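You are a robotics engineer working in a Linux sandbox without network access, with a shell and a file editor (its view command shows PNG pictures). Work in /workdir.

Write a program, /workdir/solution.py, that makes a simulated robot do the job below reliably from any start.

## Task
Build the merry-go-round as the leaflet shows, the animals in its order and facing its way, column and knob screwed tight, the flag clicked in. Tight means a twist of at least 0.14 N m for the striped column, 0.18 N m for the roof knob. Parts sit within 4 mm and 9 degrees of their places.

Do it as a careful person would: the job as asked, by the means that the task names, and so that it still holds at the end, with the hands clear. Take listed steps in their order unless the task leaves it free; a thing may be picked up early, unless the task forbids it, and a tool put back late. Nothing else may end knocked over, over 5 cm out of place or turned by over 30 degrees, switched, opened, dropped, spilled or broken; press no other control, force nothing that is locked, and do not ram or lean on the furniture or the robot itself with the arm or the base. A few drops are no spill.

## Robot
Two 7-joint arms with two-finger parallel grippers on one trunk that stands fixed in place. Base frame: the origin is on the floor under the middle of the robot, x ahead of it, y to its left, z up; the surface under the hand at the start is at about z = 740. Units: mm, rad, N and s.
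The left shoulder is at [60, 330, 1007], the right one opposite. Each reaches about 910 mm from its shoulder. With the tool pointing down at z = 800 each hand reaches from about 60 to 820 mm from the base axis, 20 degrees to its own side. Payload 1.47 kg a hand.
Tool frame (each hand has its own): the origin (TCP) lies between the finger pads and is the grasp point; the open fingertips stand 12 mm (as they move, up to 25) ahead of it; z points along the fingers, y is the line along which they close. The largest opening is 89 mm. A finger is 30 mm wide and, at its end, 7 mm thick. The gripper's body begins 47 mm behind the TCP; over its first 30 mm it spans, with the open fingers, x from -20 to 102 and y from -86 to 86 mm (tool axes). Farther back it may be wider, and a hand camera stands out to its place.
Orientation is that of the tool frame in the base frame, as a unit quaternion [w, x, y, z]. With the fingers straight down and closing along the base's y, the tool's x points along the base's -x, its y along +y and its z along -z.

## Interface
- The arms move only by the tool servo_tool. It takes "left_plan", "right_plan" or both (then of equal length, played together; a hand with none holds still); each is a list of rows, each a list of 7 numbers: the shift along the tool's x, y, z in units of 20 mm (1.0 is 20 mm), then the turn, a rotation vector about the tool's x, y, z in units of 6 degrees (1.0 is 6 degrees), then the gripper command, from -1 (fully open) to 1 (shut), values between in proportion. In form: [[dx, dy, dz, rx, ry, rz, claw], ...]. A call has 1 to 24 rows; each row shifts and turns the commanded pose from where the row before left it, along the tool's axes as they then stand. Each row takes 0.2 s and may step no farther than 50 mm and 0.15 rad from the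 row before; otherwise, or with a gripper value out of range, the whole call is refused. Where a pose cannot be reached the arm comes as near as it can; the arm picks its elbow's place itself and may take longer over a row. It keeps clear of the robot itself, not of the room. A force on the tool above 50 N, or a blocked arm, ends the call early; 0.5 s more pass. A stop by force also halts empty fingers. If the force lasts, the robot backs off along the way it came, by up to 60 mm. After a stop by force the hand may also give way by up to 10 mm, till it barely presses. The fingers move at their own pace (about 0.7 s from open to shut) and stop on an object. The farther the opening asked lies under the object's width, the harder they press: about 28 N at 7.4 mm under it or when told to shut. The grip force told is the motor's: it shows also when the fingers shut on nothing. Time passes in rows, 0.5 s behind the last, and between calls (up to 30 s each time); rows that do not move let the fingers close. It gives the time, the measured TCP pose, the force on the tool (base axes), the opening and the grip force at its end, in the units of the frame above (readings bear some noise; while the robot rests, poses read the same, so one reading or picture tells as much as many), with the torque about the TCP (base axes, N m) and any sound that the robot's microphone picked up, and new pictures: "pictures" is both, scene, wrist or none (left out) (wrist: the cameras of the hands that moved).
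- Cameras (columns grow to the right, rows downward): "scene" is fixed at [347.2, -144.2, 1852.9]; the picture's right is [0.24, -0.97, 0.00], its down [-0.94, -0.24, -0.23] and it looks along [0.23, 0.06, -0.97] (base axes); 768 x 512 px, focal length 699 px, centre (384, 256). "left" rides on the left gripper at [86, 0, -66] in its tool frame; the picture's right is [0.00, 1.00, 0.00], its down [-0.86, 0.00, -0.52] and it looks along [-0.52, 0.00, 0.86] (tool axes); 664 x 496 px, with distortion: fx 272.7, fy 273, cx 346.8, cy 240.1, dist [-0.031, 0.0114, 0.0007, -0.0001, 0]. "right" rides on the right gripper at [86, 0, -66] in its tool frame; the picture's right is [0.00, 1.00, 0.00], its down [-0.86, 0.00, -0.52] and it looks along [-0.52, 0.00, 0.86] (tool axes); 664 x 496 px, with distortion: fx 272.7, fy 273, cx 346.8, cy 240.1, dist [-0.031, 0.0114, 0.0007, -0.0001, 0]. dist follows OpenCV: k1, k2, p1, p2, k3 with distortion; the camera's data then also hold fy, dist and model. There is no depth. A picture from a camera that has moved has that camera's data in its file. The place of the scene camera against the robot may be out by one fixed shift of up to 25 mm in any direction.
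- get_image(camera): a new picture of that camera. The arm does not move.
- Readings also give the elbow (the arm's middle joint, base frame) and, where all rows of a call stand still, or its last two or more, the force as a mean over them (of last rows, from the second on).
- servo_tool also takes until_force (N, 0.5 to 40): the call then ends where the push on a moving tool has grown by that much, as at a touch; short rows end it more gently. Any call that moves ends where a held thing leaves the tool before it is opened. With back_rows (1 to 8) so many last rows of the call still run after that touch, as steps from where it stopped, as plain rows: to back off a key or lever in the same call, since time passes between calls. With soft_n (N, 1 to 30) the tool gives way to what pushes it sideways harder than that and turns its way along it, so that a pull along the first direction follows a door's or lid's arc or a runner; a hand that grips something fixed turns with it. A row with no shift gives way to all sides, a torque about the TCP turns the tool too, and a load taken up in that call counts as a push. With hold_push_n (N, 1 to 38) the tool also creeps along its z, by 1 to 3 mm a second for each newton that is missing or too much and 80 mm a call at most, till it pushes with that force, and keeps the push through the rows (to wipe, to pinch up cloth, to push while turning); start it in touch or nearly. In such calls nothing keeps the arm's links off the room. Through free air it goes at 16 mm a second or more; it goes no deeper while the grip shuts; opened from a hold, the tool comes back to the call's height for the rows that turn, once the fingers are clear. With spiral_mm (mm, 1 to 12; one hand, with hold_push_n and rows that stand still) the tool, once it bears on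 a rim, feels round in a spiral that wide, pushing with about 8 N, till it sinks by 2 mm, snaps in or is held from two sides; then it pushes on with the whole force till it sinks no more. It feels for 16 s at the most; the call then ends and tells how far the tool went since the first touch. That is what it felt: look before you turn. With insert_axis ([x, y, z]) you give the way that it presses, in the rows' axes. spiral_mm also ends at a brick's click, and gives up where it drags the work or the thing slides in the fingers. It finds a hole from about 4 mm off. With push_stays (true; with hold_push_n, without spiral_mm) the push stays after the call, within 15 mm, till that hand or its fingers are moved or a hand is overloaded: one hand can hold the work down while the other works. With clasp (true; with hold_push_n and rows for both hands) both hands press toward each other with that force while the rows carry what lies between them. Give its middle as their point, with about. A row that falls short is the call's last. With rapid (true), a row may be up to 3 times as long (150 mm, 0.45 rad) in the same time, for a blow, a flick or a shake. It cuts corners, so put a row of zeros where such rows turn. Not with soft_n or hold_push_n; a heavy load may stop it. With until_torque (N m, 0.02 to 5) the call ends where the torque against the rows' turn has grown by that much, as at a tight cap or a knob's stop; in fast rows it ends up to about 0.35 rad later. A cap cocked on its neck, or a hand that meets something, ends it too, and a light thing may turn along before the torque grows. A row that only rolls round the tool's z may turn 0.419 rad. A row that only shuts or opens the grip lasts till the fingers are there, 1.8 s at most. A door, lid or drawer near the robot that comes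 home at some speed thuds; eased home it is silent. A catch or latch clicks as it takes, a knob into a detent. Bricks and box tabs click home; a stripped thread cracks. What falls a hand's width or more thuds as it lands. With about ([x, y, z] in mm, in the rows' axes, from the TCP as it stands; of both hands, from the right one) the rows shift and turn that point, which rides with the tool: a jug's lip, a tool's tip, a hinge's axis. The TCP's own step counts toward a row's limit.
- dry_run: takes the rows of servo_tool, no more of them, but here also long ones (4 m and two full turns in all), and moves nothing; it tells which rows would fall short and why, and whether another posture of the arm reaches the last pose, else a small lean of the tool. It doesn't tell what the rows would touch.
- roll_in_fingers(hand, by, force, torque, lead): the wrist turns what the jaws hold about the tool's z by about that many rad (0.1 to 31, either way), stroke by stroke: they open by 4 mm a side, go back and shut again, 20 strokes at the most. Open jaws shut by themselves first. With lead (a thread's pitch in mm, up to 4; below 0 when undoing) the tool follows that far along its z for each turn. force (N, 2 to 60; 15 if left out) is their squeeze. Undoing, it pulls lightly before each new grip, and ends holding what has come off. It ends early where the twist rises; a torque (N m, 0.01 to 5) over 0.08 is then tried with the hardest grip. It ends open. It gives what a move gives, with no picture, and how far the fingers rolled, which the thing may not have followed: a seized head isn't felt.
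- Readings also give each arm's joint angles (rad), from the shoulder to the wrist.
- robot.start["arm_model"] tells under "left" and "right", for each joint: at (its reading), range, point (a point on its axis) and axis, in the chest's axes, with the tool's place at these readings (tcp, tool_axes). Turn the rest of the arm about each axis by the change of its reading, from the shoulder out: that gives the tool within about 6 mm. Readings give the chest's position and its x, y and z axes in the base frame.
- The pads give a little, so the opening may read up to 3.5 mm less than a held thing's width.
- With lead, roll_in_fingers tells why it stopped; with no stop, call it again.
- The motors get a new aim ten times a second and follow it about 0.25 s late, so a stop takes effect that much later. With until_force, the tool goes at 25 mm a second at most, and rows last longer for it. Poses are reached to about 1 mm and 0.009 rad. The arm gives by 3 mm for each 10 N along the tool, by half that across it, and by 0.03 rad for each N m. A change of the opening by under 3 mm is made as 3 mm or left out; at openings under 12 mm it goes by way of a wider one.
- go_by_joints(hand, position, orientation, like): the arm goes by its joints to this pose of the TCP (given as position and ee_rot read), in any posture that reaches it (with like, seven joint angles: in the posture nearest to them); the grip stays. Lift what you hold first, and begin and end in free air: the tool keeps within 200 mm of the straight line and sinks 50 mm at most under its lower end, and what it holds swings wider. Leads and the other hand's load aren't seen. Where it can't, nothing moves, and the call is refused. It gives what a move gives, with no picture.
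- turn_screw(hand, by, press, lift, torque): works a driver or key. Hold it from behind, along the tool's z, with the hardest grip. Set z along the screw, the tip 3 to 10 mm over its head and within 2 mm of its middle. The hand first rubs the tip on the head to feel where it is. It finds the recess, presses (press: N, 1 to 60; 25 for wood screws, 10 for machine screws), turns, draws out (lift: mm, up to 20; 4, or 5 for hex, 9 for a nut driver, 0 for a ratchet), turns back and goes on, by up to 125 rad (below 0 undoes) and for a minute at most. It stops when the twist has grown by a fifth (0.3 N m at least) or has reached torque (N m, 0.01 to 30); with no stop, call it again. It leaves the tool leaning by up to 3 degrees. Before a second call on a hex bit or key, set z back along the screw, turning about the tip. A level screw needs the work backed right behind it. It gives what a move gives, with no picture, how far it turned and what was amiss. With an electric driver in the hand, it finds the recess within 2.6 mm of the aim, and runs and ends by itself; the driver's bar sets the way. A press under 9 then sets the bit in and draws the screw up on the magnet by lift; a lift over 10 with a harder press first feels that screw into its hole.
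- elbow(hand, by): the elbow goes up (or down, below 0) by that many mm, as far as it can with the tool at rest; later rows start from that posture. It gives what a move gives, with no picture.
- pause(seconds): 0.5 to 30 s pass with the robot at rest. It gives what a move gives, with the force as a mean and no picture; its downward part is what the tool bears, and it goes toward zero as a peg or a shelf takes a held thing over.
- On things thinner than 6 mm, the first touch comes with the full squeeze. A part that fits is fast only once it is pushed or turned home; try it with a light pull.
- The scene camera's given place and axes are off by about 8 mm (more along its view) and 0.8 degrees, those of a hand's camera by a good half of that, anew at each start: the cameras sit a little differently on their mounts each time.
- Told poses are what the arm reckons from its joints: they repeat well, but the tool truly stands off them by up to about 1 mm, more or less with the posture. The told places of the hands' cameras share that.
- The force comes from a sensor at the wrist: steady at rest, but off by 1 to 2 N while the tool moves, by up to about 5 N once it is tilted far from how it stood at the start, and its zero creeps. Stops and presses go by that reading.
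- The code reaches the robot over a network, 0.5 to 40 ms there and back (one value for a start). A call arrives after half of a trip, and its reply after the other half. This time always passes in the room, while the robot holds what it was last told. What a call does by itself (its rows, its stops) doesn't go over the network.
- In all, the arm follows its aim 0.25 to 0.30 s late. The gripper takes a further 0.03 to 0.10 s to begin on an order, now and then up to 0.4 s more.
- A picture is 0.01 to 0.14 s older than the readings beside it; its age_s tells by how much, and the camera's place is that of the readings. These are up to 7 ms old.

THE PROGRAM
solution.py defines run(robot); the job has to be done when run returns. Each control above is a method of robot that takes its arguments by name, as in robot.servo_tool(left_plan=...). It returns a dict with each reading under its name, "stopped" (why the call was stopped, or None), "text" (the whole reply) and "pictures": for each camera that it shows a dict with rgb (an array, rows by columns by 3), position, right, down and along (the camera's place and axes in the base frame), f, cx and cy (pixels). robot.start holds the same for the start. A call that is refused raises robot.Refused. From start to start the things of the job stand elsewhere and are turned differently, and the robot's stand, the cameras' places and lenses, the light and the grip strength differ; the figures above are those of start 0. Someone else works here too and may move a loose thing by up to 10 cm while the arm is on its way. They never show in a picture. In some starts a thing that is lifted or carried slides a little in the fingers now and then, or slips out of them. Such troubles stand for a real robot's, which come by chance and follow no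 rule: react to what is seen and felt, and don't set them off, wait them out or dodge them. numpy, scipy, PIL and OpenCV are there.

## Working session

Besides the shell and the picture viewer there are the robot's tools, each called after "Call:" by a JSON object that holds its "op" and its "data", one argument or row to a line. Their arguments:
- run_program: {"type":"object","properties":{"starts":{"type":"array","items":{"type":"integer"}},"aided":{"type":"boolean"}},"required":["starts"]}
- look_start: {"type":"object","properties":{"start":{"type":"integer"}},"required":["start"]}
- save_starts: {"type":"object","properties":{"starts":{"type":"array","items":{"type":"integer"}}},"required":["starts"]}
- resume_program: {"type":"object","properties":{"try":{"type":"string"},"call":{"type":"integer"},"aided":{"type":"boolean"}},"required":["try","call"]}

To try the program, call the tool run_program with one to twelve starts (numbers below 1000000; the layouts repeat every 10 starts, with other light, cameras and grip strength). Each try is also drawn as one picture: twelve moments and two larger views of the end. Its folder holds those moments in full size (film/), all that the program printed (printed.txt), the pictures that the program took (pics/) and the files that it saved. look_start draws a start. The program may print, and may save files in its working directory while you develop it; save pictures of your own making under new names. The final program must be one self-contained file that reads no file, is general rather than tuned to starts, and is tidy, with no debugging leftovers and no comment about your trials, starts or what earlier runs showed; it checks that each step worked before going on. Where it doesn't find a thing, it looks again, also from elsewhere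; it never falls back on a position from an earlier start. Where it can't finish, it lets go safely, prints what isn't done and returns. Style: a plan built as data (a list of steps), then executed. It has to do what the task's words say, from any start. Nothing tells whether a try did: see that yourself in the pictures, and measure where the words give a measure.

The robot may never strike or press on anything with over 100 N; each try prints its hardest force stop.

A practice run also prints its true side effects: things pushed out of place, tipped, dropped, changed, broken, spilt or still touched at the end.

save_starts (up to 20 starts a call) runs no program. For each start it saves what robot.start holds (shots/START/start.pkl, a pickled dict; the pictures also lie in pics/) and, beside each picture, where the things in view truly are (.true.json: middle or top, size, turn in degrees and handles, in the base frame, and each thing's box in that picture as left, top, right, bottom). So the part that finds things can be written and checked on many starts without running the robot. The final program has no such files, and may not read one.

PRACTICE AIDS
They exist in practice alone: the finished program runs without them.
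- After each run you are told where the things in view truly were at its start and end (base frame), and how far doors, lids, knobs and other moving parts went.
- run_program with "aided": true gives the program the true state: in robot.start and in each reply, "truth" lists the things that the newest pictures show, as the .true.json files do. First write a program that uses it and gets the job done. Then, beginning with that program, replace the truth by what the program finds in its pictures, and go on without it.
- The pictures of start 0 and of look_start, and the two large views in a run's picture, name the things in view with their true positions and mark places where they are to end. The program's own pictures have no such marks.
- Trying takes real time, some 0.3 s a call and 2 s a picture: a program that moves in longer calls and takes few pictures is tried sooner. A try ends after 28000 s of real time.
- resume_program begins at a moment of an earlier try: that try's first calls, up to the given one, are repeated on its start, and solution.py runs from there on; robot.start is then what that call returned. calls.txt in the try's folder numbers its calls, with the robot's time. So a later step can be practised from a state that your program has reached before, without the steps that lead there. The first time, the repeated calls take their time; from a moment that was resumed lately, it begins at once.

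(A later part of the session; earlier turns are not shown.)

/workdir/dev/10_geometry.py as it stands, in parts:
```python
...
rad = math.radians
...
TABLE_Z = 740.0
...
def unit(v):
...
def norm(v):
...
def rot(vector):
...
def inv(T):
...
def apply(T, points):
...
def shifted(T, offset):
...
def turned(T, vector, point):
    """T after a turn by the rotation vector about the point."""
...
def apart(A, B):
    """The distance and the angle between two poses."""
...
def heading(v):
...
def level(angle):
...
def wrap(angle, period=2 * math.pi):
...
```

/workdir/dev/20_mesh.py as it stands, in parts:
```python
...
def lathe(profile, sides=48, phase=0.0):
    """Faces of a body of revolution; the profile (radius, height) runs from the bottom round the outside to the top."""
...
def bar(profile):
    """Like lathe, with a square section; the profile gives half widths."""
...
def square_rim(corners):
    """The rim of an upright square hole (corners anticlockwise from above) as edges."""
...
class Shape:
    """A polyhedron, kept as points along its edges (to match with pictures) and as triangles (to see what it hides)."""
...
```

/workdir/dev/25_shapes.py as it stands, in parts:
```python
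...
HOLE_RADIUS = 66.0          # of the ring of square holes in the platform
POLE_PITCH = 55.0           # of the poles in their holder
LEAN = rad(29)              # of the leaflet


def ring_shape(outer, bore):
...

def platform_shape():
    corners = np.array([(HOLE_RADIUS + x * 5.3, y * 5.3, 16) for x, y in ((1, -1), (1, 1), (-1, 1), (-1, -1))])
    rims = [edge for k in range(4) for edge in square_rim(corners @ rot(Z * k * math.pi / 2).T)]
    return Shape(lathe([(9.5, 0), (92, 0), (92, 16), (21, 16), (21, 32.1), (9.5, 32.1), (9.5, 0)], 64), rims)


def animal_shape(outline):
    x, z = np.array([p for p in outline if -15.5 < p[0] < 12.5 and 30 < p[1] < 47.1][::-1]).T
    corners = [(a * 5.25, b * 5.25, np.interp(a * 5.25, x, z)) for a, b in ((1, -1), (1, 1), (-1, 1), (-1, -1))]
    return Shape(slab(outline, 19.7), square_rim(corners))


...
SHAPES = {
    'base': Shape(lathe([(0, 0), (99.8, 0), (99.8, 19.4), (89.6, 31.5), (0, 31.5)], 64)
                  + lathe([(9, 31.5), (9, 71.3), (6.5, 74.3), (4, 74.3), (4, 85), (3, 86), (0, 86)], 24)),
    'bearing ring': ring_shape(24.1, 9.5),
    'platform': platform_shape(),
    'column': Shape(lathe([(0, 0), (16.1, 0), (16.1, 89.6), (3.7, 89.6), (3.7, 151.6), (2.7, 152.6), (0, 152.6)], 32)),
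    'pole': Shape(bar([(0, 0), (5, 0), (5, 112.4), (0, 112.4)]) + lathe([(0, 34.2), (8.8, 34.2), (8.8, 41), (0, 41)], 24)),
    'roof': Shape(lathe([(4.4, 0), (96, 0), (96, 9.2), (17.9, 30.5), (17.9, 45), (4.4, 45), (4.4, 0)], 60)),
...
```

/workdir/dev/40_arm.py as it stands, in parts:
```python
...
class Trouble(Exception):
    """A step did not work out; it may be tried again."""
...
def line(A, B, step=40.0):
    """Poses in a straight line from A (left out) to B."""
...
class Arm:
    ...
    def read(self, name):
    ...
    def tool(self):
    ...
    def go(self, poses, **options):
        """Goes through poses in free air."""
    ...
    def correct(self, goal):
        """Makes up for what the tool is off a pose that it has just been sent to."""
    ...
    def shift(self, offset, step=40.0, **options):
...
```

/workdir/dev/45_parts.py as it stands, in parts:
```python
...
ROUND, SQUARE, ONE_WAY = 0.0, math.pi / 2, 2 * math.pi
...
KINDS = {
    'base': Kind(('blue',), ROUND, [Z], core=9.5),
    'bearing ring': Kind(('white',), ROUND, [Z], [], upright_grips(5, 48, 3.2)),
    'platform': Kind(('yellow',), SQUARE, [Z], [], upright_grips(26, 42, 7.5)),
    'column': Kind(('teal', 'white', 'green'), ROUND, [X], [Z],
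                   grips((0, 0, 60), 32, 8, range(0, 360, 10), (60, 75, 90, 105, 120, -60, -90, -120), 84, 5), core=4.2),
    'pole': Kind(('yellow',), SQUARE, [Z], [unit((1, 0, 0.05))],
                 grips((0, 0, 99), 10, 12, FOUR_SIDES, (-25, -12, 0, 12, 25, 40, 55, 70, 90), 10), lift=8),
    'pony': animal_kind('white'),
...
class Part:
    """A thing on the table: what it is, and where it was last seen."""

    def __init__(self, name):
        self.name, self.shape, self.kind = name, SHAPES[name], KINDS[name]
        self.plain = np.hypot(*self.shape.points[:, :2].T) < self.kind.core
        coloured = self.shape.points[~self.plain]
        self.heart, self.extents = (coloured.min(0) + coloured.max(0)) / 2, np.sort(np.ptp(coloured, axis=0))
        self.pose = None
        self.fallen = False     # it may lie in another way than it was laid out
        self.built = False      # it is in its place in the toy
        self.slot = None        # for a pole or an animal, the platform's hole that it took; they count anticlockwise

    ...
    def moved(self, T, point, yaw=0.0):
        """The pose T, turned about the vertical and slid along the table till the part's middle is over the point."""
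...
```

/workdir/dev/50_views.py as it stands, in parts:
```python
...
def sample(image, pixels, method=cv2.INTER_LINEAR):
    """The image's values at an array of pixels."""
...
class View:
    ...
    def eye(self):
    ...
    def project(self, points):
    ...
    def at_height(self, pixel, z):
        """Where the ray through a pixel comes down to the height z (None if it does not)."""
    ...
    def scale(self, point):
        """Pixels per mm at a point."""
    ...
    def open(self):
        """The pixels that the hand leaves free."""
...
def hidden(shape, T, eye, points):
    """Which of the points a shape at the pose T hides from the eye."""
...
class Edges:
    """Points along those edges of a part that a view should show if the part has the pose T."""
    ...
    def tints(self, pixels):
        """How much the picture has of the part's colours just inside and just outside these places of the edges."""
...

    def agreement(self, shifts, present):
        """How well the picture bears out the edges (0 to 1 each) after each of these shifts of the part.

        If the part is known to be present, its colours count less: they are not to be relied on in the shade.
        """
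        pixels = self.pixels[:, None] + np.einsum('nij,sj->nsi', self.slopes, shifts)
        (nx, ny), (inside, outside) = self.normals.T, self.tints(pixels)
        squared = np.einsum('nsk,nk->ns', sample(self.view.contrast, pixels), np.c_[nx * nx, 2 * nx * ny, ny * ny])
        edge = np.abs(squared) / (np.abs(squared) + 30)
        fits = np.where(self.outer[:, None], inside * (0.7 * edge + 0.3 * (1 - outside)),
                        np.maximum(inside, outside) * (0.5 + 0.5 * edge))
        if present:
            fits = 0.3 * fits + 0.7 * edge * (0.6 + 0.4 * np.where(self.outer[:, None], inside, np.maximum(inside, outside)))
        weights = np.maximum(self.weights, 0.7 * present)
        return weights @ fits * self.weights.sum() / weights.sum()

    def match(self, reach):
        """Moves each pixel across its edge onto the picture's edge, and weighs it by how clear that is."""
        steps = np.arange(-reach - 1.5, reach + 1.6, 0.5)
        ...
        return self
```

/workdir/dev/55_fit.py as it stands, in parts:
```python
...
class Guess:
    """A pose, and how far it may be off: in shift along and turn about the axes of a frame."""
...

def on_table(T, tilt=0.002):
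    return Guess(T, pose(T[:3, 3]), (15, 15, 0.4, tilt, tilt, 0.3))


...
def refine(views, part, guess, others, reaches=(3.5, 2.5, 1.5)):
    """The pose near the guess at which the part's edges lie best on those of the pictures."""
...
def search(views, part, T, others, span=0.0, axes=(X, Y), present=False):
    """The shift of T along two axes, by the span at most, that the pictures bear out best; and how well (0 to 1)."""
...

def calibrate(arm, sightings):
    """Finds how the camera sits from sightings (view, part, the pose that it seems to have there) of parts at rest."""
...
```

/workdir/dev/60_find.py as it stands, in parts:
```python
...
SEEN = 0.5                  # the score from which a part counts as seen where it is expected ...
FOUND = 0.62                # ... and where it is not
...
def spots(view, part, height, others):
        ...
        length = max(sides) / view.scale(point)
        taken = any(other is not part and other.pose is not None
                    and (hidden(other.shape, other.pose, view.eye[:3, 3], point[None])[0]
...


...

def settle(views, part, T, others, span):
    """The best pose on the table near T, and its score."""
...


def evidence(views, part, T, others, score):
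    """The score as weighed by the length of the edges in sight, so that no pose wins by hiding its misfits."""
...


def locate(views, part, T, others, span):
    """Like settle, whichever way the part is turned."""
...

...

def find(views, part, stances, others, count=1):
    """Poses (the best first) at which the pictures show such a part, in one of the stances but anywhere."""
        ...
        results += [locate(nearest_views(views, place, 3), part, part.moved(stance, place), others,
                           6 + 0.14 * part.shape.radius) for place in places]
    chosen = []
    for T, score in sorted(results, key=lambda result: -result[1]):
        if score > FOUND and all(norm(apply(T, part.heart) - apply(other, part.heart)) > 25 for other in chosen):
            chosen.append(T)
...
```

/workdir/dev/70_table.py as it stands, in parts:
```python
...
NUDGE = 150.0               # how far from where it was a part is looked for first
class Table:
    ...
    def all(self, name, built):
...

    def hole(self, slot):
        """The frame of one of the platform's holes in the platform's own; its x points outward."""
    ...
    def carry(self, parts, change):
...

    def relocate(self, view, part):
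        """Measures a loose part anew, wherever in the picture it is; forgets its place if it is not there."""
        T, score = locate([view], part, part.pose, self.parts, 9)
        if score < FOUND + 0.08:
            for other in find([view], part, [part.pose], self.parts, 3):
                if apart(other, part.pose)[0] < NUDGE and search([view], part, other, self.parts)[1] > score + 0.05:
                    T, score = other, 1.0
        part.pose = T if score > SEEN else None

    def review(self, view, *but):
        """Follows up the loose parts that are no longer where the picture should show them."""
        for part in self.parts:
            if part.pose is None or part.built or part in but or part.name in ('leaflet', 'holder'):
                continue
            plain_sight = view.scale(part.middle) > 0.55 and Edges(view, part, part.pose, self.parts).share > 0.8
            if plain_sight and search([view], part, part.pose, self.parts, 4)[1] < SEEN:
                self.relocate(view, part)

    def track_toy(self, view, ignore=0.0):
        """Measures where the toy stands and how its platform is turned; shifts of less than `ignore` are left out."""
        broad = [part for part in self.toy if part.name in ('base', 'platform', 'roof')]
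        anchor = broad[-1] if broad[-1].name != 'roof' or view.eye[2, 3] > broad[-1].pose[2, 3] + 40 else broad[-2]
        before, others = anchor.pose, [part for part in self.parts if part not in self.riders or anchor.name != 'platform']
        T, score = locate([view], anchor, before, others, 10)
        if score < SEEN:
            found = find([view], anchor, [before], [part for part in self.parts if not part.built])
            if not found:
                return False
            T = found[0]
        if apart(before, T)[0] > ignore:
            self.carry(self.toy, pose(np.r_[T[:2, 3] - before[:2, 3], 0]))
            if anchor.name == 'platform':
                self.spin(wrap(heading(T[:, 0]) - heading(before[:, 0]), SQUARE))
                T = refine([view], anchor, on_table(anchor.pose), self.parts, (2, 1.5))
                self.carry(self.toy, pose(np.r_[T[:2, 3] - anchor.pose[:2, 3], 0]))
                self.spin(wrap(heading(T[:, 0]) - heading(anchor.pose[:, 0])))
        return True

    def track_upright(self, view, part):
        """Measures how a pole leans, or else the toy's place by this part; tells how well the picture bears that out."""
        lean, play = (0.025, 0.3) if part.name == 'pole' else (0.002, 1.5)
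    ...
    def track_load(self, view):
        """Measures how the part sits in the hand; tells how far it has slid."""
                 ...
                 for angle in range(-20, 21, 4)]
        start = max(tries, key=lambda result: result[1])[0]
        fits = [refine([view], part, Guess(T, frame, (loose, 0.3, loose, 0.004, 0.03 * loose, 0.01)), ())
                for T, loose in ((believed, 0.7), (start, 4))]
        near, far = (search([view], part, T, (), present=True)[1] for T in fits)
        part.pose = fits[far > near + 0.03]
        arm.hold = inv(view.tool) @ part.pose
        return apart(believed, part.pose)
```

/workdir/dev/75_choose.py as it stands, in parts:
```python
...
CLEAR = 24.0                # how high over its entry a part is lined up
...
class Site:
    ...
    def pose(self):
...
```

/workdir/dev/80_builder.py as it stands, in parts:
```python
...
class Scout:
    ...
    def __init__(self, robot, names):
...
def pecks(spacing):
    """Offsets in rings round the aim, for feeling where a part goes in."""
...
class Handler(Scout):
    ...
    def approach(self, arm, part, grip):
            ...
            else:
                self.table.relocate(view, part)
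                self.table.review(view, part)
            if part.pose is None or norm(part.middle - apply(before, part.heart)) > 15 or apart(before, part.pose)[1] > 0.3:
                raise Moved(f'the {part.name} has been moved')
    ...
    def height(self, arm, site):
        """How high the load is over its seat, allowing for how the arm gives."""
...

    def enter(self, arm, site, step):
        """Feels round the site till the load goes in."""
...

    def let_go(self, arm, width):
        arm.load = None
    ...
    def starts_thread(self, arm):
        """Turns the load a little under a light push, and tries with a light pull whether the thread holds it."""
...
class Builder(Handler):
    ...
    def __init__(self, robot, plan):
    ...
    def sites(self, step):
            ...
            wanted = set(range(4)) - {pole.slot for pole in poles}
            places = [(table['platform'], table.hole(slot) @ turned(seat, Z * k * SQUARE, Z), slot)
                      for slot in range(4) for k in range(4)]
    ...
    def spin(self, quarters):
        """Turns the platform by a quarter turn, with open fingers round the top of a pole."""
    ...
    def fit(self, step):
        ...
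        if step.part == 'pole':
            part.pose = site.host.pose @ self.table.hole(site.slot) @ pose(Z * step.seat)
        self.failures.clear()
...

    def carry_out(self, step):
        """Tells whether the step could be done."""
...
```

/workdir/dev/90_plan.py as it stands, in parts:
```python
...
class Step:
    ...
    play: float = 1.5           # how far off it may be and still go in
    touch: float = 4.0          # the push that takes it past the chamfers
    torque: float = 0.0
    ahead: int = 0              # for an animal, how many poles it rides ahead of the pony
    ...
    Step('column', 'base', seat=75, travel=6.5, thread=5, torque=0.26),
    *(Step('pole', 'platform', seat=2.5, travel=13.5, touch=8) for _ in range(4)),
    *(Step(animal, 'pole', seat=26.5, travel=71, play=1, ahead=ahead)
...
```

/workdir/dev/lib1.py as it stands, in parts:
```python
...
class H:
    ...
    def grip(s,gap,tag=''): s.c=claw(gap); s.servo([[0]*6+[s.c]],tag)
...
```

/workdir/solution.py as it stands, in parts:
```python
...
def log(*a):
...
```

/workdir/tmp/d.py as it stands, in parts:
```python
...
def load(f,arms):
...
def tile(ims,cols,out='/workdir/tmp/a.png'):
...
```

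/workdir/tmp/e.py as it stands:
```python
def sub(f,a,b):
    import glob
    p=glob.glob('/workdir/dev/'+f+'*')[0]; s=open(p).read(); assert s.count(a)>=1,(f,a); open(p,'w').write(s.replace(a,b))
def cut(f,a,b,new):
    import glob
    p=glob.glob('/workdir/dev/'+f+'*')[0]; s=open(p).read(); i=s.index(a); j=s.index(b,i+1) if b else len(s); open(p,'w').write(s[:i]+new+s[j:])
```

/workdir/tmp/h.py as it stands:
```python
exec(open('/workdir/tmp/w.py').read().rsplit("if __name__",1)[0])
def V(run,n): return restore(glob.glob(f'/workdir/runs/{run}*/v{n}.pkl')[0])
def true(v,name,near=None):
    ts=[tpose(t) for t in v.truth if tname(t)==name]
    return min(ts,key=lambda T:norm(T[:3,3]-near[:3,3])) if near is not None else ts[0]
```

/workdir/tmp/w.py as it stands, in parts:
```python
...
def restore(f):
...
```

```bash
cd /workdir && cat > tmp/e1.py <<'E'
exec(open('/workdir/tmp/e.py').read())
# shapes: platform with poles
cut('25','def platform_shape():','def animal_shape','''def hole(slot):
    """The frame of one of the platform's holes in the platform's own; its x points outward."""
    return pose(level(slot * math.pi / 2) * HOLE_RADIUS, rot(Z * slot * math.pi / 2))


@functools.cache
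def platform_shape(taken=()):
    """The platform, with poles in the holes that are taken."""
    corners = [(x * 5.3, y * 5.3, 16) for x, y in ((1, -1), (1, 1), (-1, 1), (-1, -1))]
    rims = [edge for slot in range(4) if slot not in taken for edge in square_rim(apply(hole(slot), corners))]
    poles = [apply(shifted(hole(slot), Z * POLE_FOOT), face) for slot in taken for face in POLE]
    return Shape(lathe([(9.5, 0), (92, 0), (92, 16), (21, 16), (21, 32.1), (9.5, 32.1), (9.5, 0)], 64) + poles, rims)


''')
sub('25',"POLE_PITCH = 55.0 ","POLE_FOOT = 2.5             # how high over the platform's underside a pole stands\nPOLE_PITCH = 55.0 ")
sub('25',"LEAN = rad(29)              # of the leaflet\n","LEAN = rad(29)              # of the leaflet\nPOLE = bar([(0, 0), (5, 0), (5, 112.4), (0, 112.4)]) + lathe([(0, 34.2), (8.8, 34.2), (8.8, 41), (0, 41)], 24)\n")
sub('25',"Shape(bar([(0, 0), (5, 0), (5, 112.4), (0, 112.4)]) + lathe([(0, 34.2), (8.8, 34.2), (8.8, 41), (0, 41)], 24))","Shape(POLE)")
sub('45','''    def __init__(self, name):
        self.name, self.shape, self.kind = name, SHAPES[name], KINDS[name]''','''    def __init__(self, name, shape=None):
        self.name, self.shape, self.kind = name, shape or SHAPES[name], KINDS[name]''')
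# per-sample fits
cut('50','    def agreement(self','    def match','''    def fits(self, shifts, present):
        """How well the picture bears out each point (0 to 1) after each of these shifts of the part.

        If the part is known to be present, its colours count less: they are not to be relied on in shade or glare.
        """
        pixels = self.pixels[:, None] + np.einsum('nij,sj->nsi', self.slopes, shifts)
        (nx, ny), (inside, outside) = self.normals.T, self.tints(pixels)
        squared = np.einsum('nsk,nk->ns', sample(self.view.contrast, pixels), np.c_[nx * nx, 2 * nx * ny, ny * ny])
        edge, either = np.abs(squared) / (np.abs(squared) + 30), np.maximum(inside, outside)
        fits = np.where(self.outer[:, None], inside * (0.7 * edge + 0.3 * (1 - outside)), either * (0.5 + 0.5 * edge))
        return 0.3 * fits + 0.7 * edge * (0.6 + 0.4 * np.where(self.outer[:, None], inside, either)) if present else fits

    def agreement(self, shifts, present):
        weights = np.maximum(self.weights, 0.7 * present)
        return weights @ self.fits(shifts, present) * self.weights.sum() / weights.sum()

''')
sub('55','''def on_table(T, tilt=0.002):
    return Guess(T, pose(T[:3, 3]), (15, 15, 0.4, tilt, tilt, 0.3))''','''def on_table(T, tilt=0.002, turn=0.3):
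    return Guess(T, pose(T[:3, 3]), (15, 15, 0.4, tilt, tilt, turn))''')
sub('55','def calibrate(arm','''def advantage(view, part, T, rival):
    """How much better the picture bears out the pose T than its rival, on those edges by which the two differ."""
    scores = []
    for own, other in ((T, rival), (rival, T)):
        edges = Edges(view, part, own, (), 900)
        differ = np.abs(((view.project(apply(other, edges.own)) - edges.pixels) * edges.normals).sum(1)) > 2
        scores.append(edges.fits(np.zeros((1, 3)), True)[differ].sum() / (differ.sum() + 4))
    return scores[0] - scores[1]


def calibrate(arm''')
# finding
cut('60','        taken = any(other is not part','        if 0.6','''        behind = view.at_height(pixel, TABLE_Z)
        taken = any(norm(other.middle - point) < 22 or hidden(
            other.shape, other.pose, view.eye[:3, 3], [behind if part.kind.colours[0] in other.kind.colours else point])[0]
            for other in others if other is not part and other.pose is not None)
''')
cut('60','def settle(','def evidence','''def settle(views, part, T, others, span, present=False):
    """The best pose on the table near T, and its score."""
    T = search(views, part, T, others, span, present=present)[0]
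    racked = part.kind.lift and T[2, 2] > 0.98
    T = refine(views, part, on_table(T, 0.015, 0.02) if racked else on_table(T), others)
    return search(views, part, T, others, present=present)


''')
cut('60','def locate(','def find(','''def locate(views, part, T, others, span, present=False):
    """Like settle, whichever way the part is turned."""
    def best(T, yaws, span):
        tries = [search(views[:2], part, part.moved(T, apply(T, part.heart), yaw), (), span, present=present) for yaw in yaws]
        return [T for T, score in sorted(tries, key=lambda result: -result[1]) if score > 0.5 * SEEN]

    yaws = part.yaws(T)
    rough = best(T, yaws, span)[:3]
    if len(yaws) > 1:
        rough = [(best(T, yaws[1] * np.linspace(-0.4, 0.4, 5), 3) or [T])[0] for T in rough]
    return max((settle(views, part, T, others, 3, present) for T in rough), default=(T, 0.0),
               key=lambda result: evidence(views, part, result[0], others, result[1]))


''')
sub('60','def find(views, part, stances, others, count=1):','def find(views, part, stances, others, count=1, present=False):')
sub('60','6 + 0.14 * part.shape.radius) for place','6 + 0.14 * part.shape.radius, present) for place')
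sub('60','if score > FOUND and all','if score > (SEEN if present else FOUND) and all')
cut('70','    def hole(self','    def carry','')
cut('70','    def relocate(','    def track_upright','''    def relocate(self, view, part):
        """Measures a loose part anew, at its old place or near it; tells whether the picture shows it."""
        best = settle([view], part, part.pose, self.parts, 3, True)
        if best[1] < (SEEN if part.name == 'pole' else 0.78):
            rivals = [locate([view], part, part.pose, self.parts, 9, True)]
            rivals += [search([view], part, T, self.parts, present=True) for T in find([view], part, [part.pose], self.parts, 3, True)]
            best = max([best] + [(T, score - 0.05) for T, score in rivals if apart(T, part.pose)[0] < NUDGE],
                       key=lambda result: result[1])
        part.pose = best[0] if best[1] > SEEN - 0.04 else part.pose
        return best[1] > SEEN - 0.04

    def review(self, view, *but):
        """Follows up the loose parts that are no longer where the picture should show them."""
        for part in self.parts:
            if part.pose is None or part.built or part in but or part.name in ('leaflet', 'holder'):
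                continue
            plain_sight = view.scale(part.middle) > 0.55 and Edges(view, part, part.pose, self.parts).share > 0.8
            if plain_sight and search([view], part, part.pose, self.parts, 4, present=True)[1] < SEEN - 0.1:
                self.relocate(view, part)

    def track_toy(self, view, ignore=0.0):
        """Measures where the toy stands and how its platform is turned; shifts of less than `ignore` are left out."""
        broad = [part for part in self.toy if part.name in ('base', 'platform', 'roof')]
        anchor = broad[-1] if broad[-1].name != 'roof' or view.eye[2, 3] > broad[-1].pose[2, 3] + 40 else broad[-2]
        poles = self.all('pole', built=True) * (anchor.name == 'platform')
        model = Part('platform', platform_shape(tuple(pole.slot for pole in poles))) if poles else anchor
        others = [part for part in self.parts if part is not anchor and part not in poles]
        T, score = settle([view], model, anchor.pose, others, 4, True)
        if score < 0.7:
            rivals = [locate([view], model, anchor.pose, others, 10, True)]
            rivals += [search([view], model, T, others, present=True) for T in
                       find([view], model, [anchor.pose], [part for part in others if not part.built], 1, True)]
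            T, score = max([(T, score + 0.03)] + rivals, key=lambda result: result[1])
        if score > SEEN and apart(anchor.pose, T)[0] > ignore:
            self.move_toy(anchor, T)
            if 0 < len(poles) < 4:
                self.move_toy(anchor, refine([view], anchor, on_table(anchor.pose), self.parts, (2, 1.5)))
        return score > SEEN

    def move_toy(self, anchor, T):
        self.carry(self.toy, pose(np.r_[T[:2, 3] - anchor.pose[:2, 3], 0]))
        if anchor.name == 'platform':
            self.spin(wrap(heading(T[:, 0]) - heading(anchor.pose[:, 0]), SQUARE))

''')
cut('70',"        start = max(tries","        arm.hold = inv",'''        start = max(tries, key=lambda result: result[1])[0]
        near, far = (refine([view], part, Guess(T, frame, (loose, 0.3, loose, 0.004, 0.02 * loose, 0.01)), ())
                     for T, loose in ((believed, 0.5), (start, 4)))
        part.pose = far if advantage(view, part, far, near) > 0.15 else near
''')
sub('80','table.hole(slot)','hole(slot)'); sub('80','self.table.hole(site.slot)','hole(site.slot)') if 'self.table.hole' in open('/workdir/dev/80_builder.py').read() else None
sub('80','''                self.table.relocate(view, part)
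                self.table.review(view, part)
''','''                part.pose = part.pose if self.table.relocate(view, part) else None
                self.table.review(view, part)
''')
sub('80',"part.pose = part.pose if self.table.relocate(view, part) else None\n","if not self.table.relocate(view, part):\n                    part.pose = None\n")
cut('80','    def enter(','    def let_go','''    def sink(self, arm, site, bottom):
        """Lowers the load to that height over its seat, giving way where it is pushed aside; tells whether it got there."""
        free = arm.read('contact_force')
        for _ in range(7):
            left = self.height(arm, site) - bottom
            if left < 12 or arm.shift(-Z * (left - 5), 3, until_force=6):
                arm.shift(-Z * (self.height(arm, site) - bottom + 2), 1, until_force=4)
            if self.height(arm, site) < bottom + 2:
                return True
            arm.go([shifted(arm.aim, -Z * 2.8)] * 2)
            push = arm.read('contact_force') - free
            blocked = push[2] > 4
            if blocked and norm(push[:2]) < 1.2:
                break
            arm.go([shifted(arm.aim, np.r_[0.2 * push[:2].clip(-6, 6) + 0.6 * blocked * unit(push[:2]), 3.5 * blocked])])
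        return False

    def enter(self, arm, site, step):
        """Feels round the site till the load goes in."""
        for offset in pecks(1.2 * step.play):
            start = shifted(site.pose, Z * (site.travel + 3) + offset) @ inv(arm.hold)
            arm.go(line(arm.aim, start, 8))
            arm.correct(start)
            if self.sink(arm, site, max(site.travel - 8, 0)) and (step.part != 'knob' or self.starts_thread(arm)):
                return
            arm.shift(Z * (site.travel + 3 - self.height(arm, site)))
        arm.shift(Z * CLEAR)
        raise Trouble(f'the {step.part} does not go in')

    def lower(self, arm, site):
        if not self.sink(arm, site, 0.5):
            arm.shift(Z * (site.travel + CLEAR - self.height(arm, site)), 5)
            raise Trouble(f'the {arm.load.name} jams on its way down')

''')
sub('90',"    touch: float = 4.0          # the push that takes it past the chamfers\n",""); sub('90',', touch=8',''); sub('90','seat=2.5','seat=POLE_FOOT')
sub('45',"(-25, -12, 0, 12, 25, 40, 55, 70, 90), 10)","(-25, -12, 0, 12, 25, 40, 55, 70, 90), -5)")
E
python3 tmp/e1.py && grep -n 'hole(' dev/80_builder.py; cat > tmp/s2.py <<'E'
exec(open('/workdir/tmp/h.py').read())
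import re
np.set_printoptions(precision=2); rng=np.random.default_rng(0)
# load tracking: start from the hold at the pick (first view), with and without made-up slides
for d in sorted(glob.glob('/workdir/runs/030_*')):
    hold=None
    for l in open(d+'/log.txt'):
        if ' pick ' in l: hold=None; k=0
        m=re.search(r'track_load v(\d+) .*\) ([a-z ]+) off',l)
        if not m or int(m[1])>760 or m[2] not in sys.argv[1:]: continue
        v,tab=restore(f'{d}/v{m[1]}.pkl'); a=v.arm; k+=1
        if k>3: continue
        if hold is None: hold=a.hold
        a.hold=hold; r=tab.track_load(v); out=[]
        for j in range(4):
            g=apply(hold,a.grip.point); a.hold=shifted(turned(hold,Y*rng.normal()*.08*(j%2),g),v.tool[2,:3]*rng.uniform(3,9)); e0=apart(a.hold,hold)[0]; tab.track_load(v)
            e=(v.tool@a.hold)[:3,3]-(v.tool@hold)[:3,3]; out.append(f'{e0:4.1f}>{norm(e[:2]):4.1f},{e[2]:4.1f}')
        print(d[-6:],m[1],m[2],a.grip.name[2],np.array(r),' | '.join(out))
E
export OMP_NUM_THREADS=1; time python3 tmp/s2.py pole | cut -c1-120
```

```text
307:            places = [(table['platform'], hole(slot) @ turned(seat, Z * k * SQUARE, Z), slot)
427:            part.pose = site.host.pose @ hole(site.slot) @ pose(Z * step.seat)
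start3 186 pole 25 [0.3 0. ]  4.6> 0.8, 4.7 |  6.0> 4.9, 3.2 |  8.5> 1.3, 8.5 | 13.0> 0.6, 2.7
start3 189 pole 25 [12.11  0.13]  8.6> 6.7, 0.6 |  5.8> 7.3,-2.8 |  3.2> 6.8, 0.2 | 10.8>10.3, 4.6
start3 192 pole 25 [1.15 0.01]  6.2> 1.1, 6.2 |  6.8> 2.8, 5.9 |  3.7> 1.1, 4.0 |  8.2> 6.7,-2.2
start3 273 pole 25 [0.38 0.  ]  5.3> 1.4, 5.0 | 10.8> 5.5, 2.8 |  6.9> 1.6, 6.9 |  9.8> 4.9, 4.0
start3 276 pole 25 [6.78 0.13]  7.3> 6.7, 0.2 |  5.2> 7.1,-1.8 |  8.3> 6.6, 0.7 |  8.2> 6.4, 1.7
start3 279 pole 25 [0.74 0.01]  4.9> 0.6, 4.9 | 12.6> 0.3, 2.8 |  8.3> 0.7, 7.9 | 14.4> 0.5, 7.4
start3 321 pole 25 [0.25 0.  ]  8.0> 1.3, 8.1 |  5.3> 6.5,-0.9 |  3.4> 0.4, 3.6 | 11.1>10.2, 4.4
start3 325 pole 25 [0.55 0.  ]  7.8> 0.7, 7.5 | 10.1> 8.2, 3.7 |  4.2> 2.2, 5.5 | 15.6> 2.3, 6.0
start3 328 pole 25 [0.5 0. ]  7.0> 0.5, 1.1 | 16.1> 0.5, 1.8 |  3.6> 0.5, 0.9 |  8.6> 0.5, 1.0
start3 349 pole 25 [0.44 0.  ]  8.7> 1.3, 8.7 | 17.5> 0.7,-0.7 |  5.8> 0.4, 5.6 |  6.0> 0.5, 5.7
start3 353 pole 25 [0.93 0.01]  7.7> 0.1, 7.3 |  8.0> 0.9, 7.2 |  8.6> 0.7, 1.6 |  8.8> 2.6, 7.5
start3 356 pole 25 [0.32 0.  ]  8.8> 1.4, 8.9 |  8.5> 0.7, 7.8 |  8.7> 6.6, 4.6 |  9.1> 5.9, 2.1
start4 552 pole 25 [0.24 0.01]  7.9> 1.2, 7.6 | 11.7> 9.4, 4.6 |  8.5> 0.7, 4.7 |  6.4> 0.7, 6.2
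start4 555 pole 25 [2.26 0.02]  8.6> 0.2, 8.5 |  9.4> 5.0, 7.6 |  3.2> 1.8, 3.0 |  5.6> 2.8, 3.0
start4 558 pole 25 [0.77 0.  ]  6.1> 0.6, 6.1 |  6.9> 0.8,-1.1 |  3.4> 0.6, 3.1 |  9.4> 0.4, 2.2
start4 636 pole 25 [1.45 0.08]  6.4> 0.3, 6.2 |  4.5> 0.4, 4.5 |  4.4> 0.5, 4.4 | 13.2>10.5, 7.1
start4 640 pole 25 [1.46 0.01]  7.9> 0.7, 7.8 |  9.3> 6.1, 3.0 |  7.9> 0.7, 7.9 |  8.7> 1.0, 8.8
start4 643 pole 25 [1.13 0.01]  6.3> 0.6, 6.3 | 20.2> 0.6,18.0 |  5.4> 0.7, 5.5 |  4.7> 4.1, 4.0
start4 669 pole 25 [0.49 0.01]  5.5> 1.3, 5.3 | 15.6> 1.7, 5.2 |  3.5> 1.0, 3.6 |  5.2> 0.3, 4.8
start4 672 pole 25 [0.53 0.01]  8.7> 1.3, 8.6 |  8.2> 1.1, 8.2 |  5.3> 0.4, 5.1 | 11.3> 0.4, 1.5
start4 675 pole 25 [0.32 0.  ]  7.7> 0.7, 7.6 |  6.3> 6.4, 0.5 |  8.3> 6.0, 3.1 |  5.1> 0.5, 5.1
start4 692 pole 0 [0.62 0.01]  4.9> 0.3, 1.1 | 12.1> 0.3, 1.1 |  7.0> 0.3, 1.1 |  9.9> 0.2, 1.5
start4 695 pole 0 [0.27 0.  ]  8.2> 0.3, 1.4 | 16.1> 0.3, 1.6 |  7.3> 0.3, 1.3 |  7.3> 0.3, 1.7
start4 698 pole 0 [9.57 0.06]  6.4> 5.6, 6.8 |  5.7> 0.5, 2.8 |  6.1> 5.9, 7.5 | 18.3> 0.6, 2.8
start7 181 pole 25 [1.17 0.  ]  3.0> 0.8, 2.8 |  9.2> 1.3, 8.7 |  4.9> 2.3,-6.8 |  8.0> 6.1,-2.1
start7 184 pole 25 [0.64 0.  ]  6.5> 0.3, 6.4 | 15.9>11.4, 9.4 |  6.0> 0.4, 6.0 | 22.9> 2.3, 9.9
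start7 187 pole 25 [0.99 0.01]  3.4> 0.9, 3.0 |  4.7> 2.9, 2.9 |  8.2> 1.3, 8.1 |  9.7> 5.0, 7.6
start7 215 pole 25 [0.96 0.01]  8.5> 0.4, 8.6 |  3.4> 0.5, 3.5 |  8.2> 0.3, 8.3 |  6.0> 0.4, 5.8
start7 219 pole 25 [1.27 0.  ]  7.0> 0.7, 6.7 |  8.1> 2.5, 7.0 |  6.0> 0.8, 5.8 |  5.0> 2.5, 3.6
start7 222 pole 25 [1.22 0.01]  4.2> 0.7, 4.2 | 11.8> 3.8, 4.4 |  4.1> 0.7, 4.1 | 16.0> 1.6, 2.1
start7 345 pole 25 [9.78 0.07]  7.9> 1.2, 7.8 | 12.7> 4.8, 4.5 |  3.4> 4.6,-7.7 | 15.3> 5.1,10.2
start7 351 pole 25 [3.23 0.06]  9.0> 1.8, 4.7 |  6.3> 3.5,13.4 |  8.3> 1.9, 4.6 | 11.8> 1.8, 1.6
start7 357 pole 25 [7.89 0.07]  7.8> 7.1, 1.2 |  8.8> 7.3,-1.0 |  5.2> 7.1,-3.4 |  7.8> 7.2, 0.1
start9 280 pole 25 [0.91 0.01]  5.4> 1.5, 5.2 |  7.5> 2.0, 7.6 |  3.8> 1.2, 3.8 | 14.1> 4.4, 1.1
start9 283 pole 25 [0.83 0.01]  8.1> 1.5, 8.0 | 11.0> 5.6, 9.0 |  6.0> 1.2, 5.7 |  8.5> 1.8, 8.5
start9 286 pole 25 [3.69 0.08]  8.2> 2.1, 4.2 |  6.0> 2.5, 4.4 |  6.4> 2.2, 6.4 | 24.4> 1.5,-6.1
start9 303 pole 25 [0.68 0.01]  5.9> 0.5, 5.8 |  7.6> 4.7, 5.8 |  3.7> 0.5, 3.9 |  8.8> 6.2, 7.1
start9 307 pole 25 [0.4 0. ]  8.4> 1.0, 8.4 |  4.0> 0.9, 3.6 |  6.4> 0.8, 6.2 | 11.6> 1.6, 1.0
start9 310 pole 25 [0.61 0.01]  9.0> 0.7, 9.1 | 16.5> 0.4,-1.1 |  7.5> 0.5, 7.4 |  6.6> 0.4, 6.5
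start9 333 pole 25 [1.   0.01]  7.4> 1.8, 7.1 |  4.7> 0.6, 4.4 |  6.4> 1.7, 6.3 | 11.9> 6.8, 8.6
start9 336 pole 25 [0.69 0.  ]  7.2> 0.8, 7.2 |  8.3> 6.5, 3.8 |  5.2> 0.6, 5.3 | 12.2> 6.1, 8.5
start9 339 pole 25 [0.61 0.  ]  6.1> 1.4, 6.2 |  5.4> 2.8,-3.0 |  7.7> 1.5, 7.7 |  5.1> 3.0,-1.1
start9 423 pole 25 [1.53 0.01]  3.1> 1.1, 2.8 |  7.9> 1.5, 7.1 |  6.7> 0.1, 6.6 | 10.6> 7.3, 4.4
start9 426 pole 25 [1.13 0.01]  5.4> 0.1, 5.3 | 14.8> 1.7,12.3 |  6.5> 0.2, 6.4 |  4.1> 0.3, 4.0
start9 429 pole 25 [0.45 0.01]  7.3> 0.3, 7.2 |  7.2> 4.7, 5.2 |  7.9> 0.3, 7.7 |  9.2> 5.8, 5.8
real	0m18.773s
user	0m18.345s
sys	0m0.415s
```

```bash
cd /workdir && export OMP_NUM_THREADS=1 && cat > tmp/s3.py <<'E'
exec(open('/workdir/tmp/h.py').read())
ims=[]
for r,n in (('030_start3',189),('030_start3',276),('030_start4',695),('030_start4',698)):
    v,tab=V(r,n); b=(310,205,385,345); im=np.clip((v.rgb[...,::-1]/255)**0.7*255,0,255).astype(np.uint8)[b[1]:b[3],b[0]:b[2]]
    if '4' in r[-1]: b=(310,180,385,320); im=np.clip((v.rgb[...,::-1]/255)**0.7*255,0,255).astype(np.uint8)[b[1]:b[3],b[0]:b[2]]
    k=4.5; im=cv2.resize(im,None,fx=k,fy=k,interpolation=cv2.INTER_CUBIC); p=v.arm.load
    for u in ((Edges(v,p,v.tool@v.arm.hold,(),900).pixels-b[:2]+.5)*k-.5).round().astype(int): cv2.circle(im,tuple(u.tolist()),1,(255,255,0),-1)
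    ims.append(im)
tile(ims,4)
E
python3 tmp/s3.py
```

```text
(no output)
```

View /workdir/tmp/a.png

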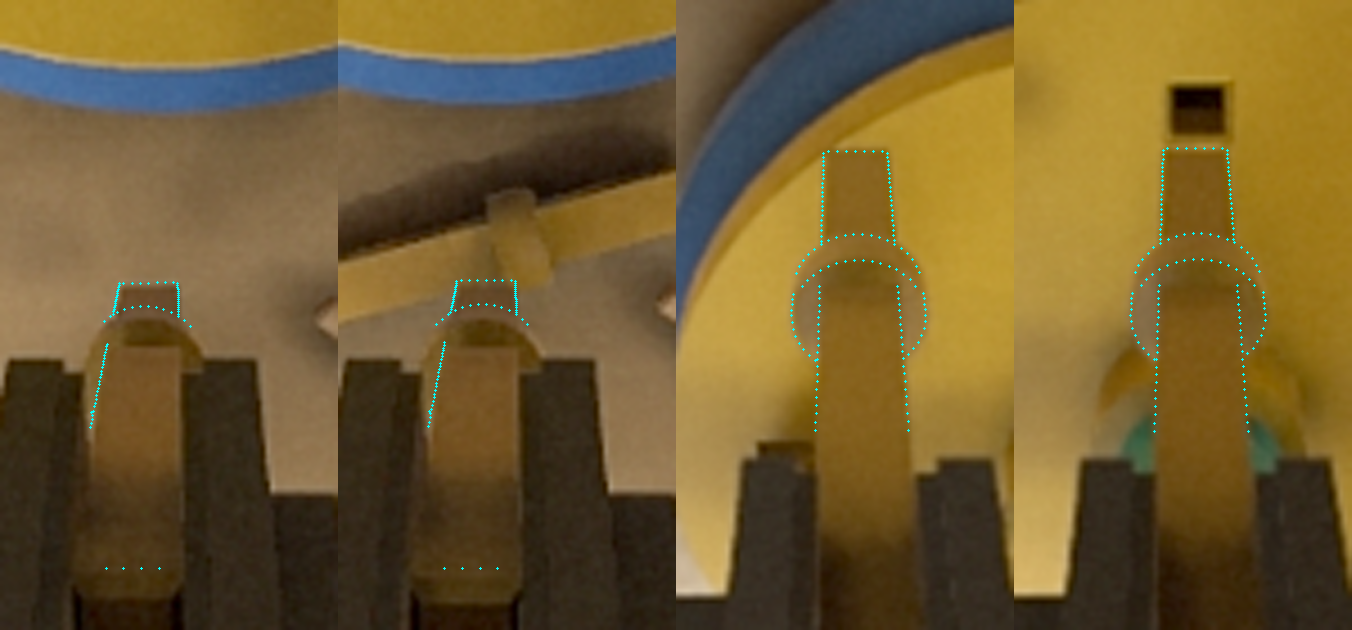

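```bash
cd /workdir && ls runs/015_start2/pics | head -60 | tr '\n' ' '; ls runs/013_start2/pics | tr '\n' ' ' | cut -c1-600
```

```text
185_left.json 185_left.png 188_left.json 188_left.png 196_left.json 196_left.png 200_left.json 200_left.png 205_left.json 205_left.png 209_left.json 209_left.png 213_left.json 213_left.png 217_left.json 217_left.png 221_left.json 221_left.png 225_left.json 225_left.png 229_left.json 229_left.png 234_left.json 234_left.png 238_left.json 238_left.png 242_left.json 242_left.png 246_left.json 246_left.png 250_left.json 250_left.png 254_left.json 254_left.png 176_left.json 176_left.png 180_left.json 180_left.png 182_left.json 182_left.png 
```

```bash
cd /workdir && python3 -c "
import cv2,numpy as np
a=cv2.imread('runs/013_start2/pics/180_left.png'); b=cv2.imread('runs/015_start2/pics/185_left.png')
cv2.imwrite('tmp/a.png',np.hstack([a,b]))"
```

```text
(no output)
```

View /workdir/tmp/a.png

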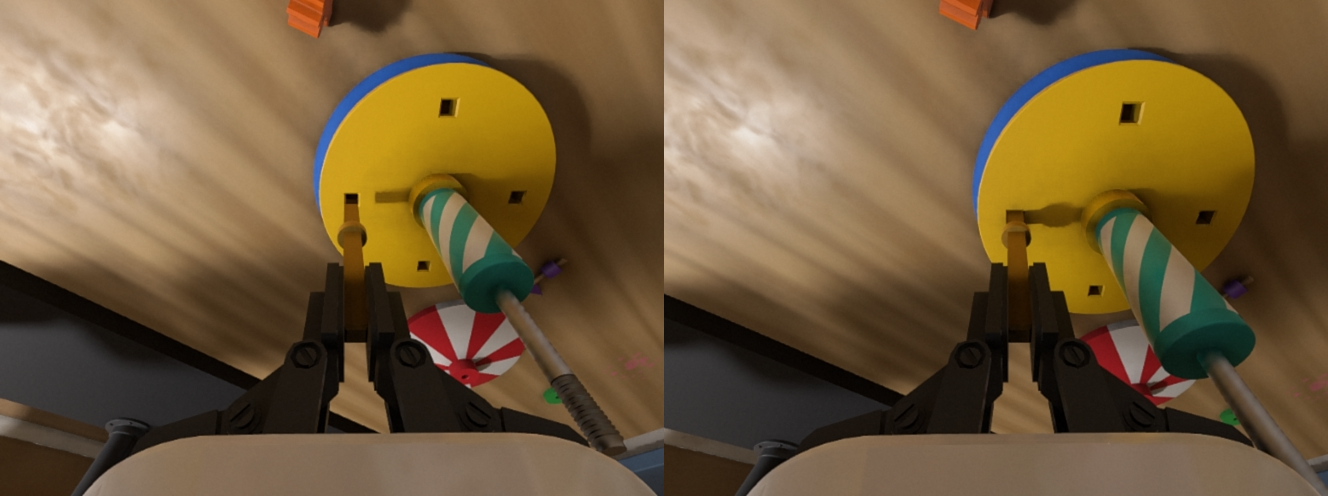

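```bash
cd /workdir && for r in 014 016 017; do ls runs/${r}_start2/pics | grep png | tr '\n' ' ' | cut -c1-300; echo; done; python3 - <<'E'
import cv2,numpy as np,glob
fs=sorted(glob.glob('runs/016_start2/pics/*right.png'))
print(fs[:3])
a=cv2.imread(fs[0]); cv2.imwrite('tmp/a.png',cv2.resize(a[:380,180:520],None,fx=2.4,fy=2.4,interpolation=cv2.INTER_CUBIC))
E
```

```text
184_left.png 190_left.png 194_left.png 198_left.png 203_left.png 207_left.png 211_left.png 215_left.png 219_left.png 223_left.png 228_left.png 232_left.png 236_left.png 240_left.png 244_left.png 248_left.png 

197_left.png 203_right.png 205_right.png 207_right.png 

202_left.png 205_right.png 206_right.png 209_right.png 211_right.png 214_right.png 216_right.png 219_right.png 221_right.png 225_right.png 227_right.png 230_right.png 232_right.png 235_right.png 237_right.png 240_right.png 242_right.png 245_right.png 247_right.png 250_right.png 252_right.png 255_rig

['runs/016_start2/pics/203_right.png', 'runs/016_start2/pics/205_right.png', 'runs/016_start2/pics/207_right.png']
```

View /workdir/tmp/a.png

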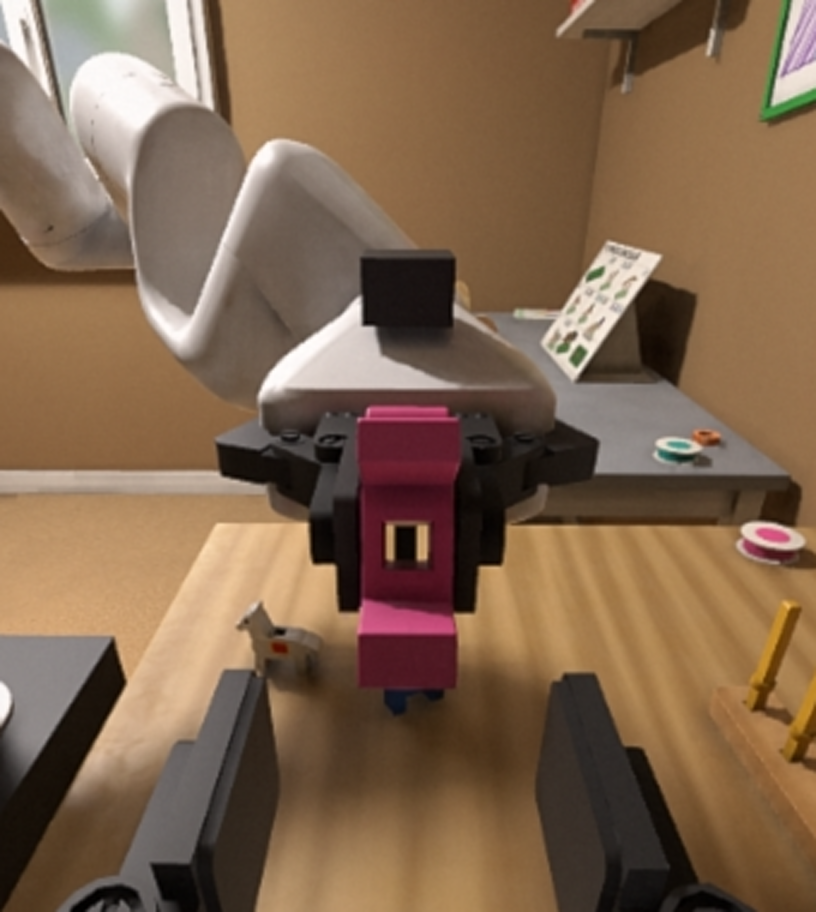

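```bash
cd /workdir && python3 - <<'E'
import cv2,numpy as np,glob
a=cv2.imread('runs/017_start2/pics/209_right.png'); cv2.imwrite('tmp/a.png',cv2.resize(a[40:400,220:480],None,fx=2.6,fy=2.6,interpolation=cv2.INTER_CUBIC))
E
```

```text
(no output)
```

View /workdir/tmp/a.png

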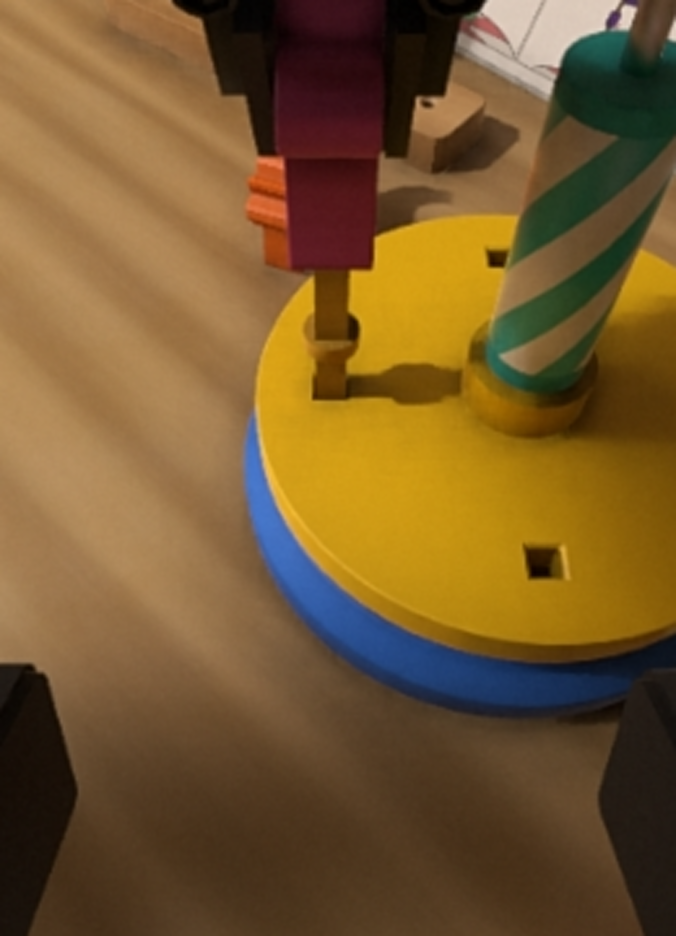

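```bash
cd /workdir && export OMP_NUM_THREADS=1 && cat > tmp/s4.py <<'E'
exec(open('/workdir/tmp/h.py').read())
import re
np.set_printoptions(precision=2)
cases=[]
for d in sorted(glob.glob('/workdir/runs/030_*')):
    for l in open(d+'/log.txt'):
        m=re.search(r'(relocate|track_upright) v(\d+) pole',l)
        if not m or int(m[2])>700 or 'start7' in d and int(m[2])>230: continue
        v,tab=restore(f'{d}/v{m[2]}.pkl')
        for p in tab.parts:
            if p.name=='pole' and p.pose is not None and v.scale(p.middle)>1.3 and Edges(v,p,p.pose,tab.parts).share>0.75 and search([v],p,p.pose,tab.parts,present=True)[1]>0.55 and apart(true(v,'pole',p.pose),p.pose)[0]<3: cases.append((v,tab,p))
cases=cases[::max(1,len(cases)//40)]; print(len(cases))
def shape(q):
    L,c,r,z0,z1,r0,w=q
    return Shape(bar([(0,0),(w,0),(w,L-c),(w-c,L),(0,L)])+lathe([(0,z0),(r0,z0),(r,z1-(z1-z0)*0.5),(r,z1),(0,z1)],24))
def cost(sh):
    tot=[]
    for v,tab,p in cases:
        q=Part('pole',sh); o=[x for x in tab.parts if x is not p]
        T=refine([v],q,Guess(p.pose,p.pose@pose(Z*8),(.7,.7,.2,.015,.015,.02)),o,(2,1.5))
        e=Edges(v,q,T,o,900); f=e.fits(np.zeros((1,3)),True)[:,0]; z=e.own[:,2]; side=np.abs(e.own[:,:2]).min(1)>4.6*q.shape.corners[:,0].clip(0,5).max()/5; rr=np.hypot(*e.own[:,:2].T)
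        top,col=z>109,(rr>7.3)|((z>30)&(z<45)&~side)
        tot.append([f[m].mean() if m.any() else np.nan for m in (top,col,~top&~col)])
    return np.nanmean(tot,0)
print('old',cost(SHAPES['pole']))
q=np.array([113.5,1.5,8.8,34.2,41,7.5,5]); best=cost(shape(q)); print(q,best)
for step in (0.6,0.3):
  for k in range(7):
    for s in (1,-1):
        while True:
            t=q.copy(); t[k]+=s*step*(0.3 if k==6 else 1)
            if t[1]<0.1 or t[5]>t[2]: break
            c=cost(shape(t))
            if c.sum()<=best.sum()+1e-3: break
            q,best=t,c
  print(q,best)
E
time python3 tmp/s4.py
```

```text
45
old [0.73 0.75 0.74]
[113.5   1.5   8.8  34.2  41.    7.5   5. ] [0.73 0.77 0.73]/workdir/tmp/s4.py:24: RuntimeWarning: Mean of empty slice
  return np.nanmean(tot,0)
Traceback (most recent call last):
  File "/workdir/tmp/s4.py", line 33, in <module>
    c=cost(shape(t))
  File "/workdir/tmp/s4.py", line 21, in cost
    e=Edges(v,q,T,o,900); f=e.fits(np.zeros((1,3)),True)[:,0]; z=e.own[:,2]; side=np.abs(e.own[:,:2]).min(1)>4.6*q.shape.corners[:,0].clip(0,5).max()/5; rr=np.hypot(*e.own[:,:2].T)
                            ~~~~~~^^^^^^^^^^^^^^^^^^^^^^
  File "/workdir/dev/50_views.py", line 178, in fits
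    (nx, ny), (inside, outside) = self.normals.T, self.tints(pixels)
                                                  ~~~~~~~~~~^^^^^^^^
  File "/workdir/dev/50_views.py", line 169, in tints
    return (np.where(self.plain, 1, sample(tint, pixels - step)),
                                    ~~~~~~^^^^^^^^^^^^^^^^^^^^^
  File "/workdir/dev/50_views.py", line 21, in sample
    grid = np.asarray(pixels, np.float32).reshape(len(pixels), -1, 2)
ValueError: cannot reshape array of size 0 into shape (0,newaxis,2)

real	9m33.133s
user	9m32.228s
sys	0m0.724s
```

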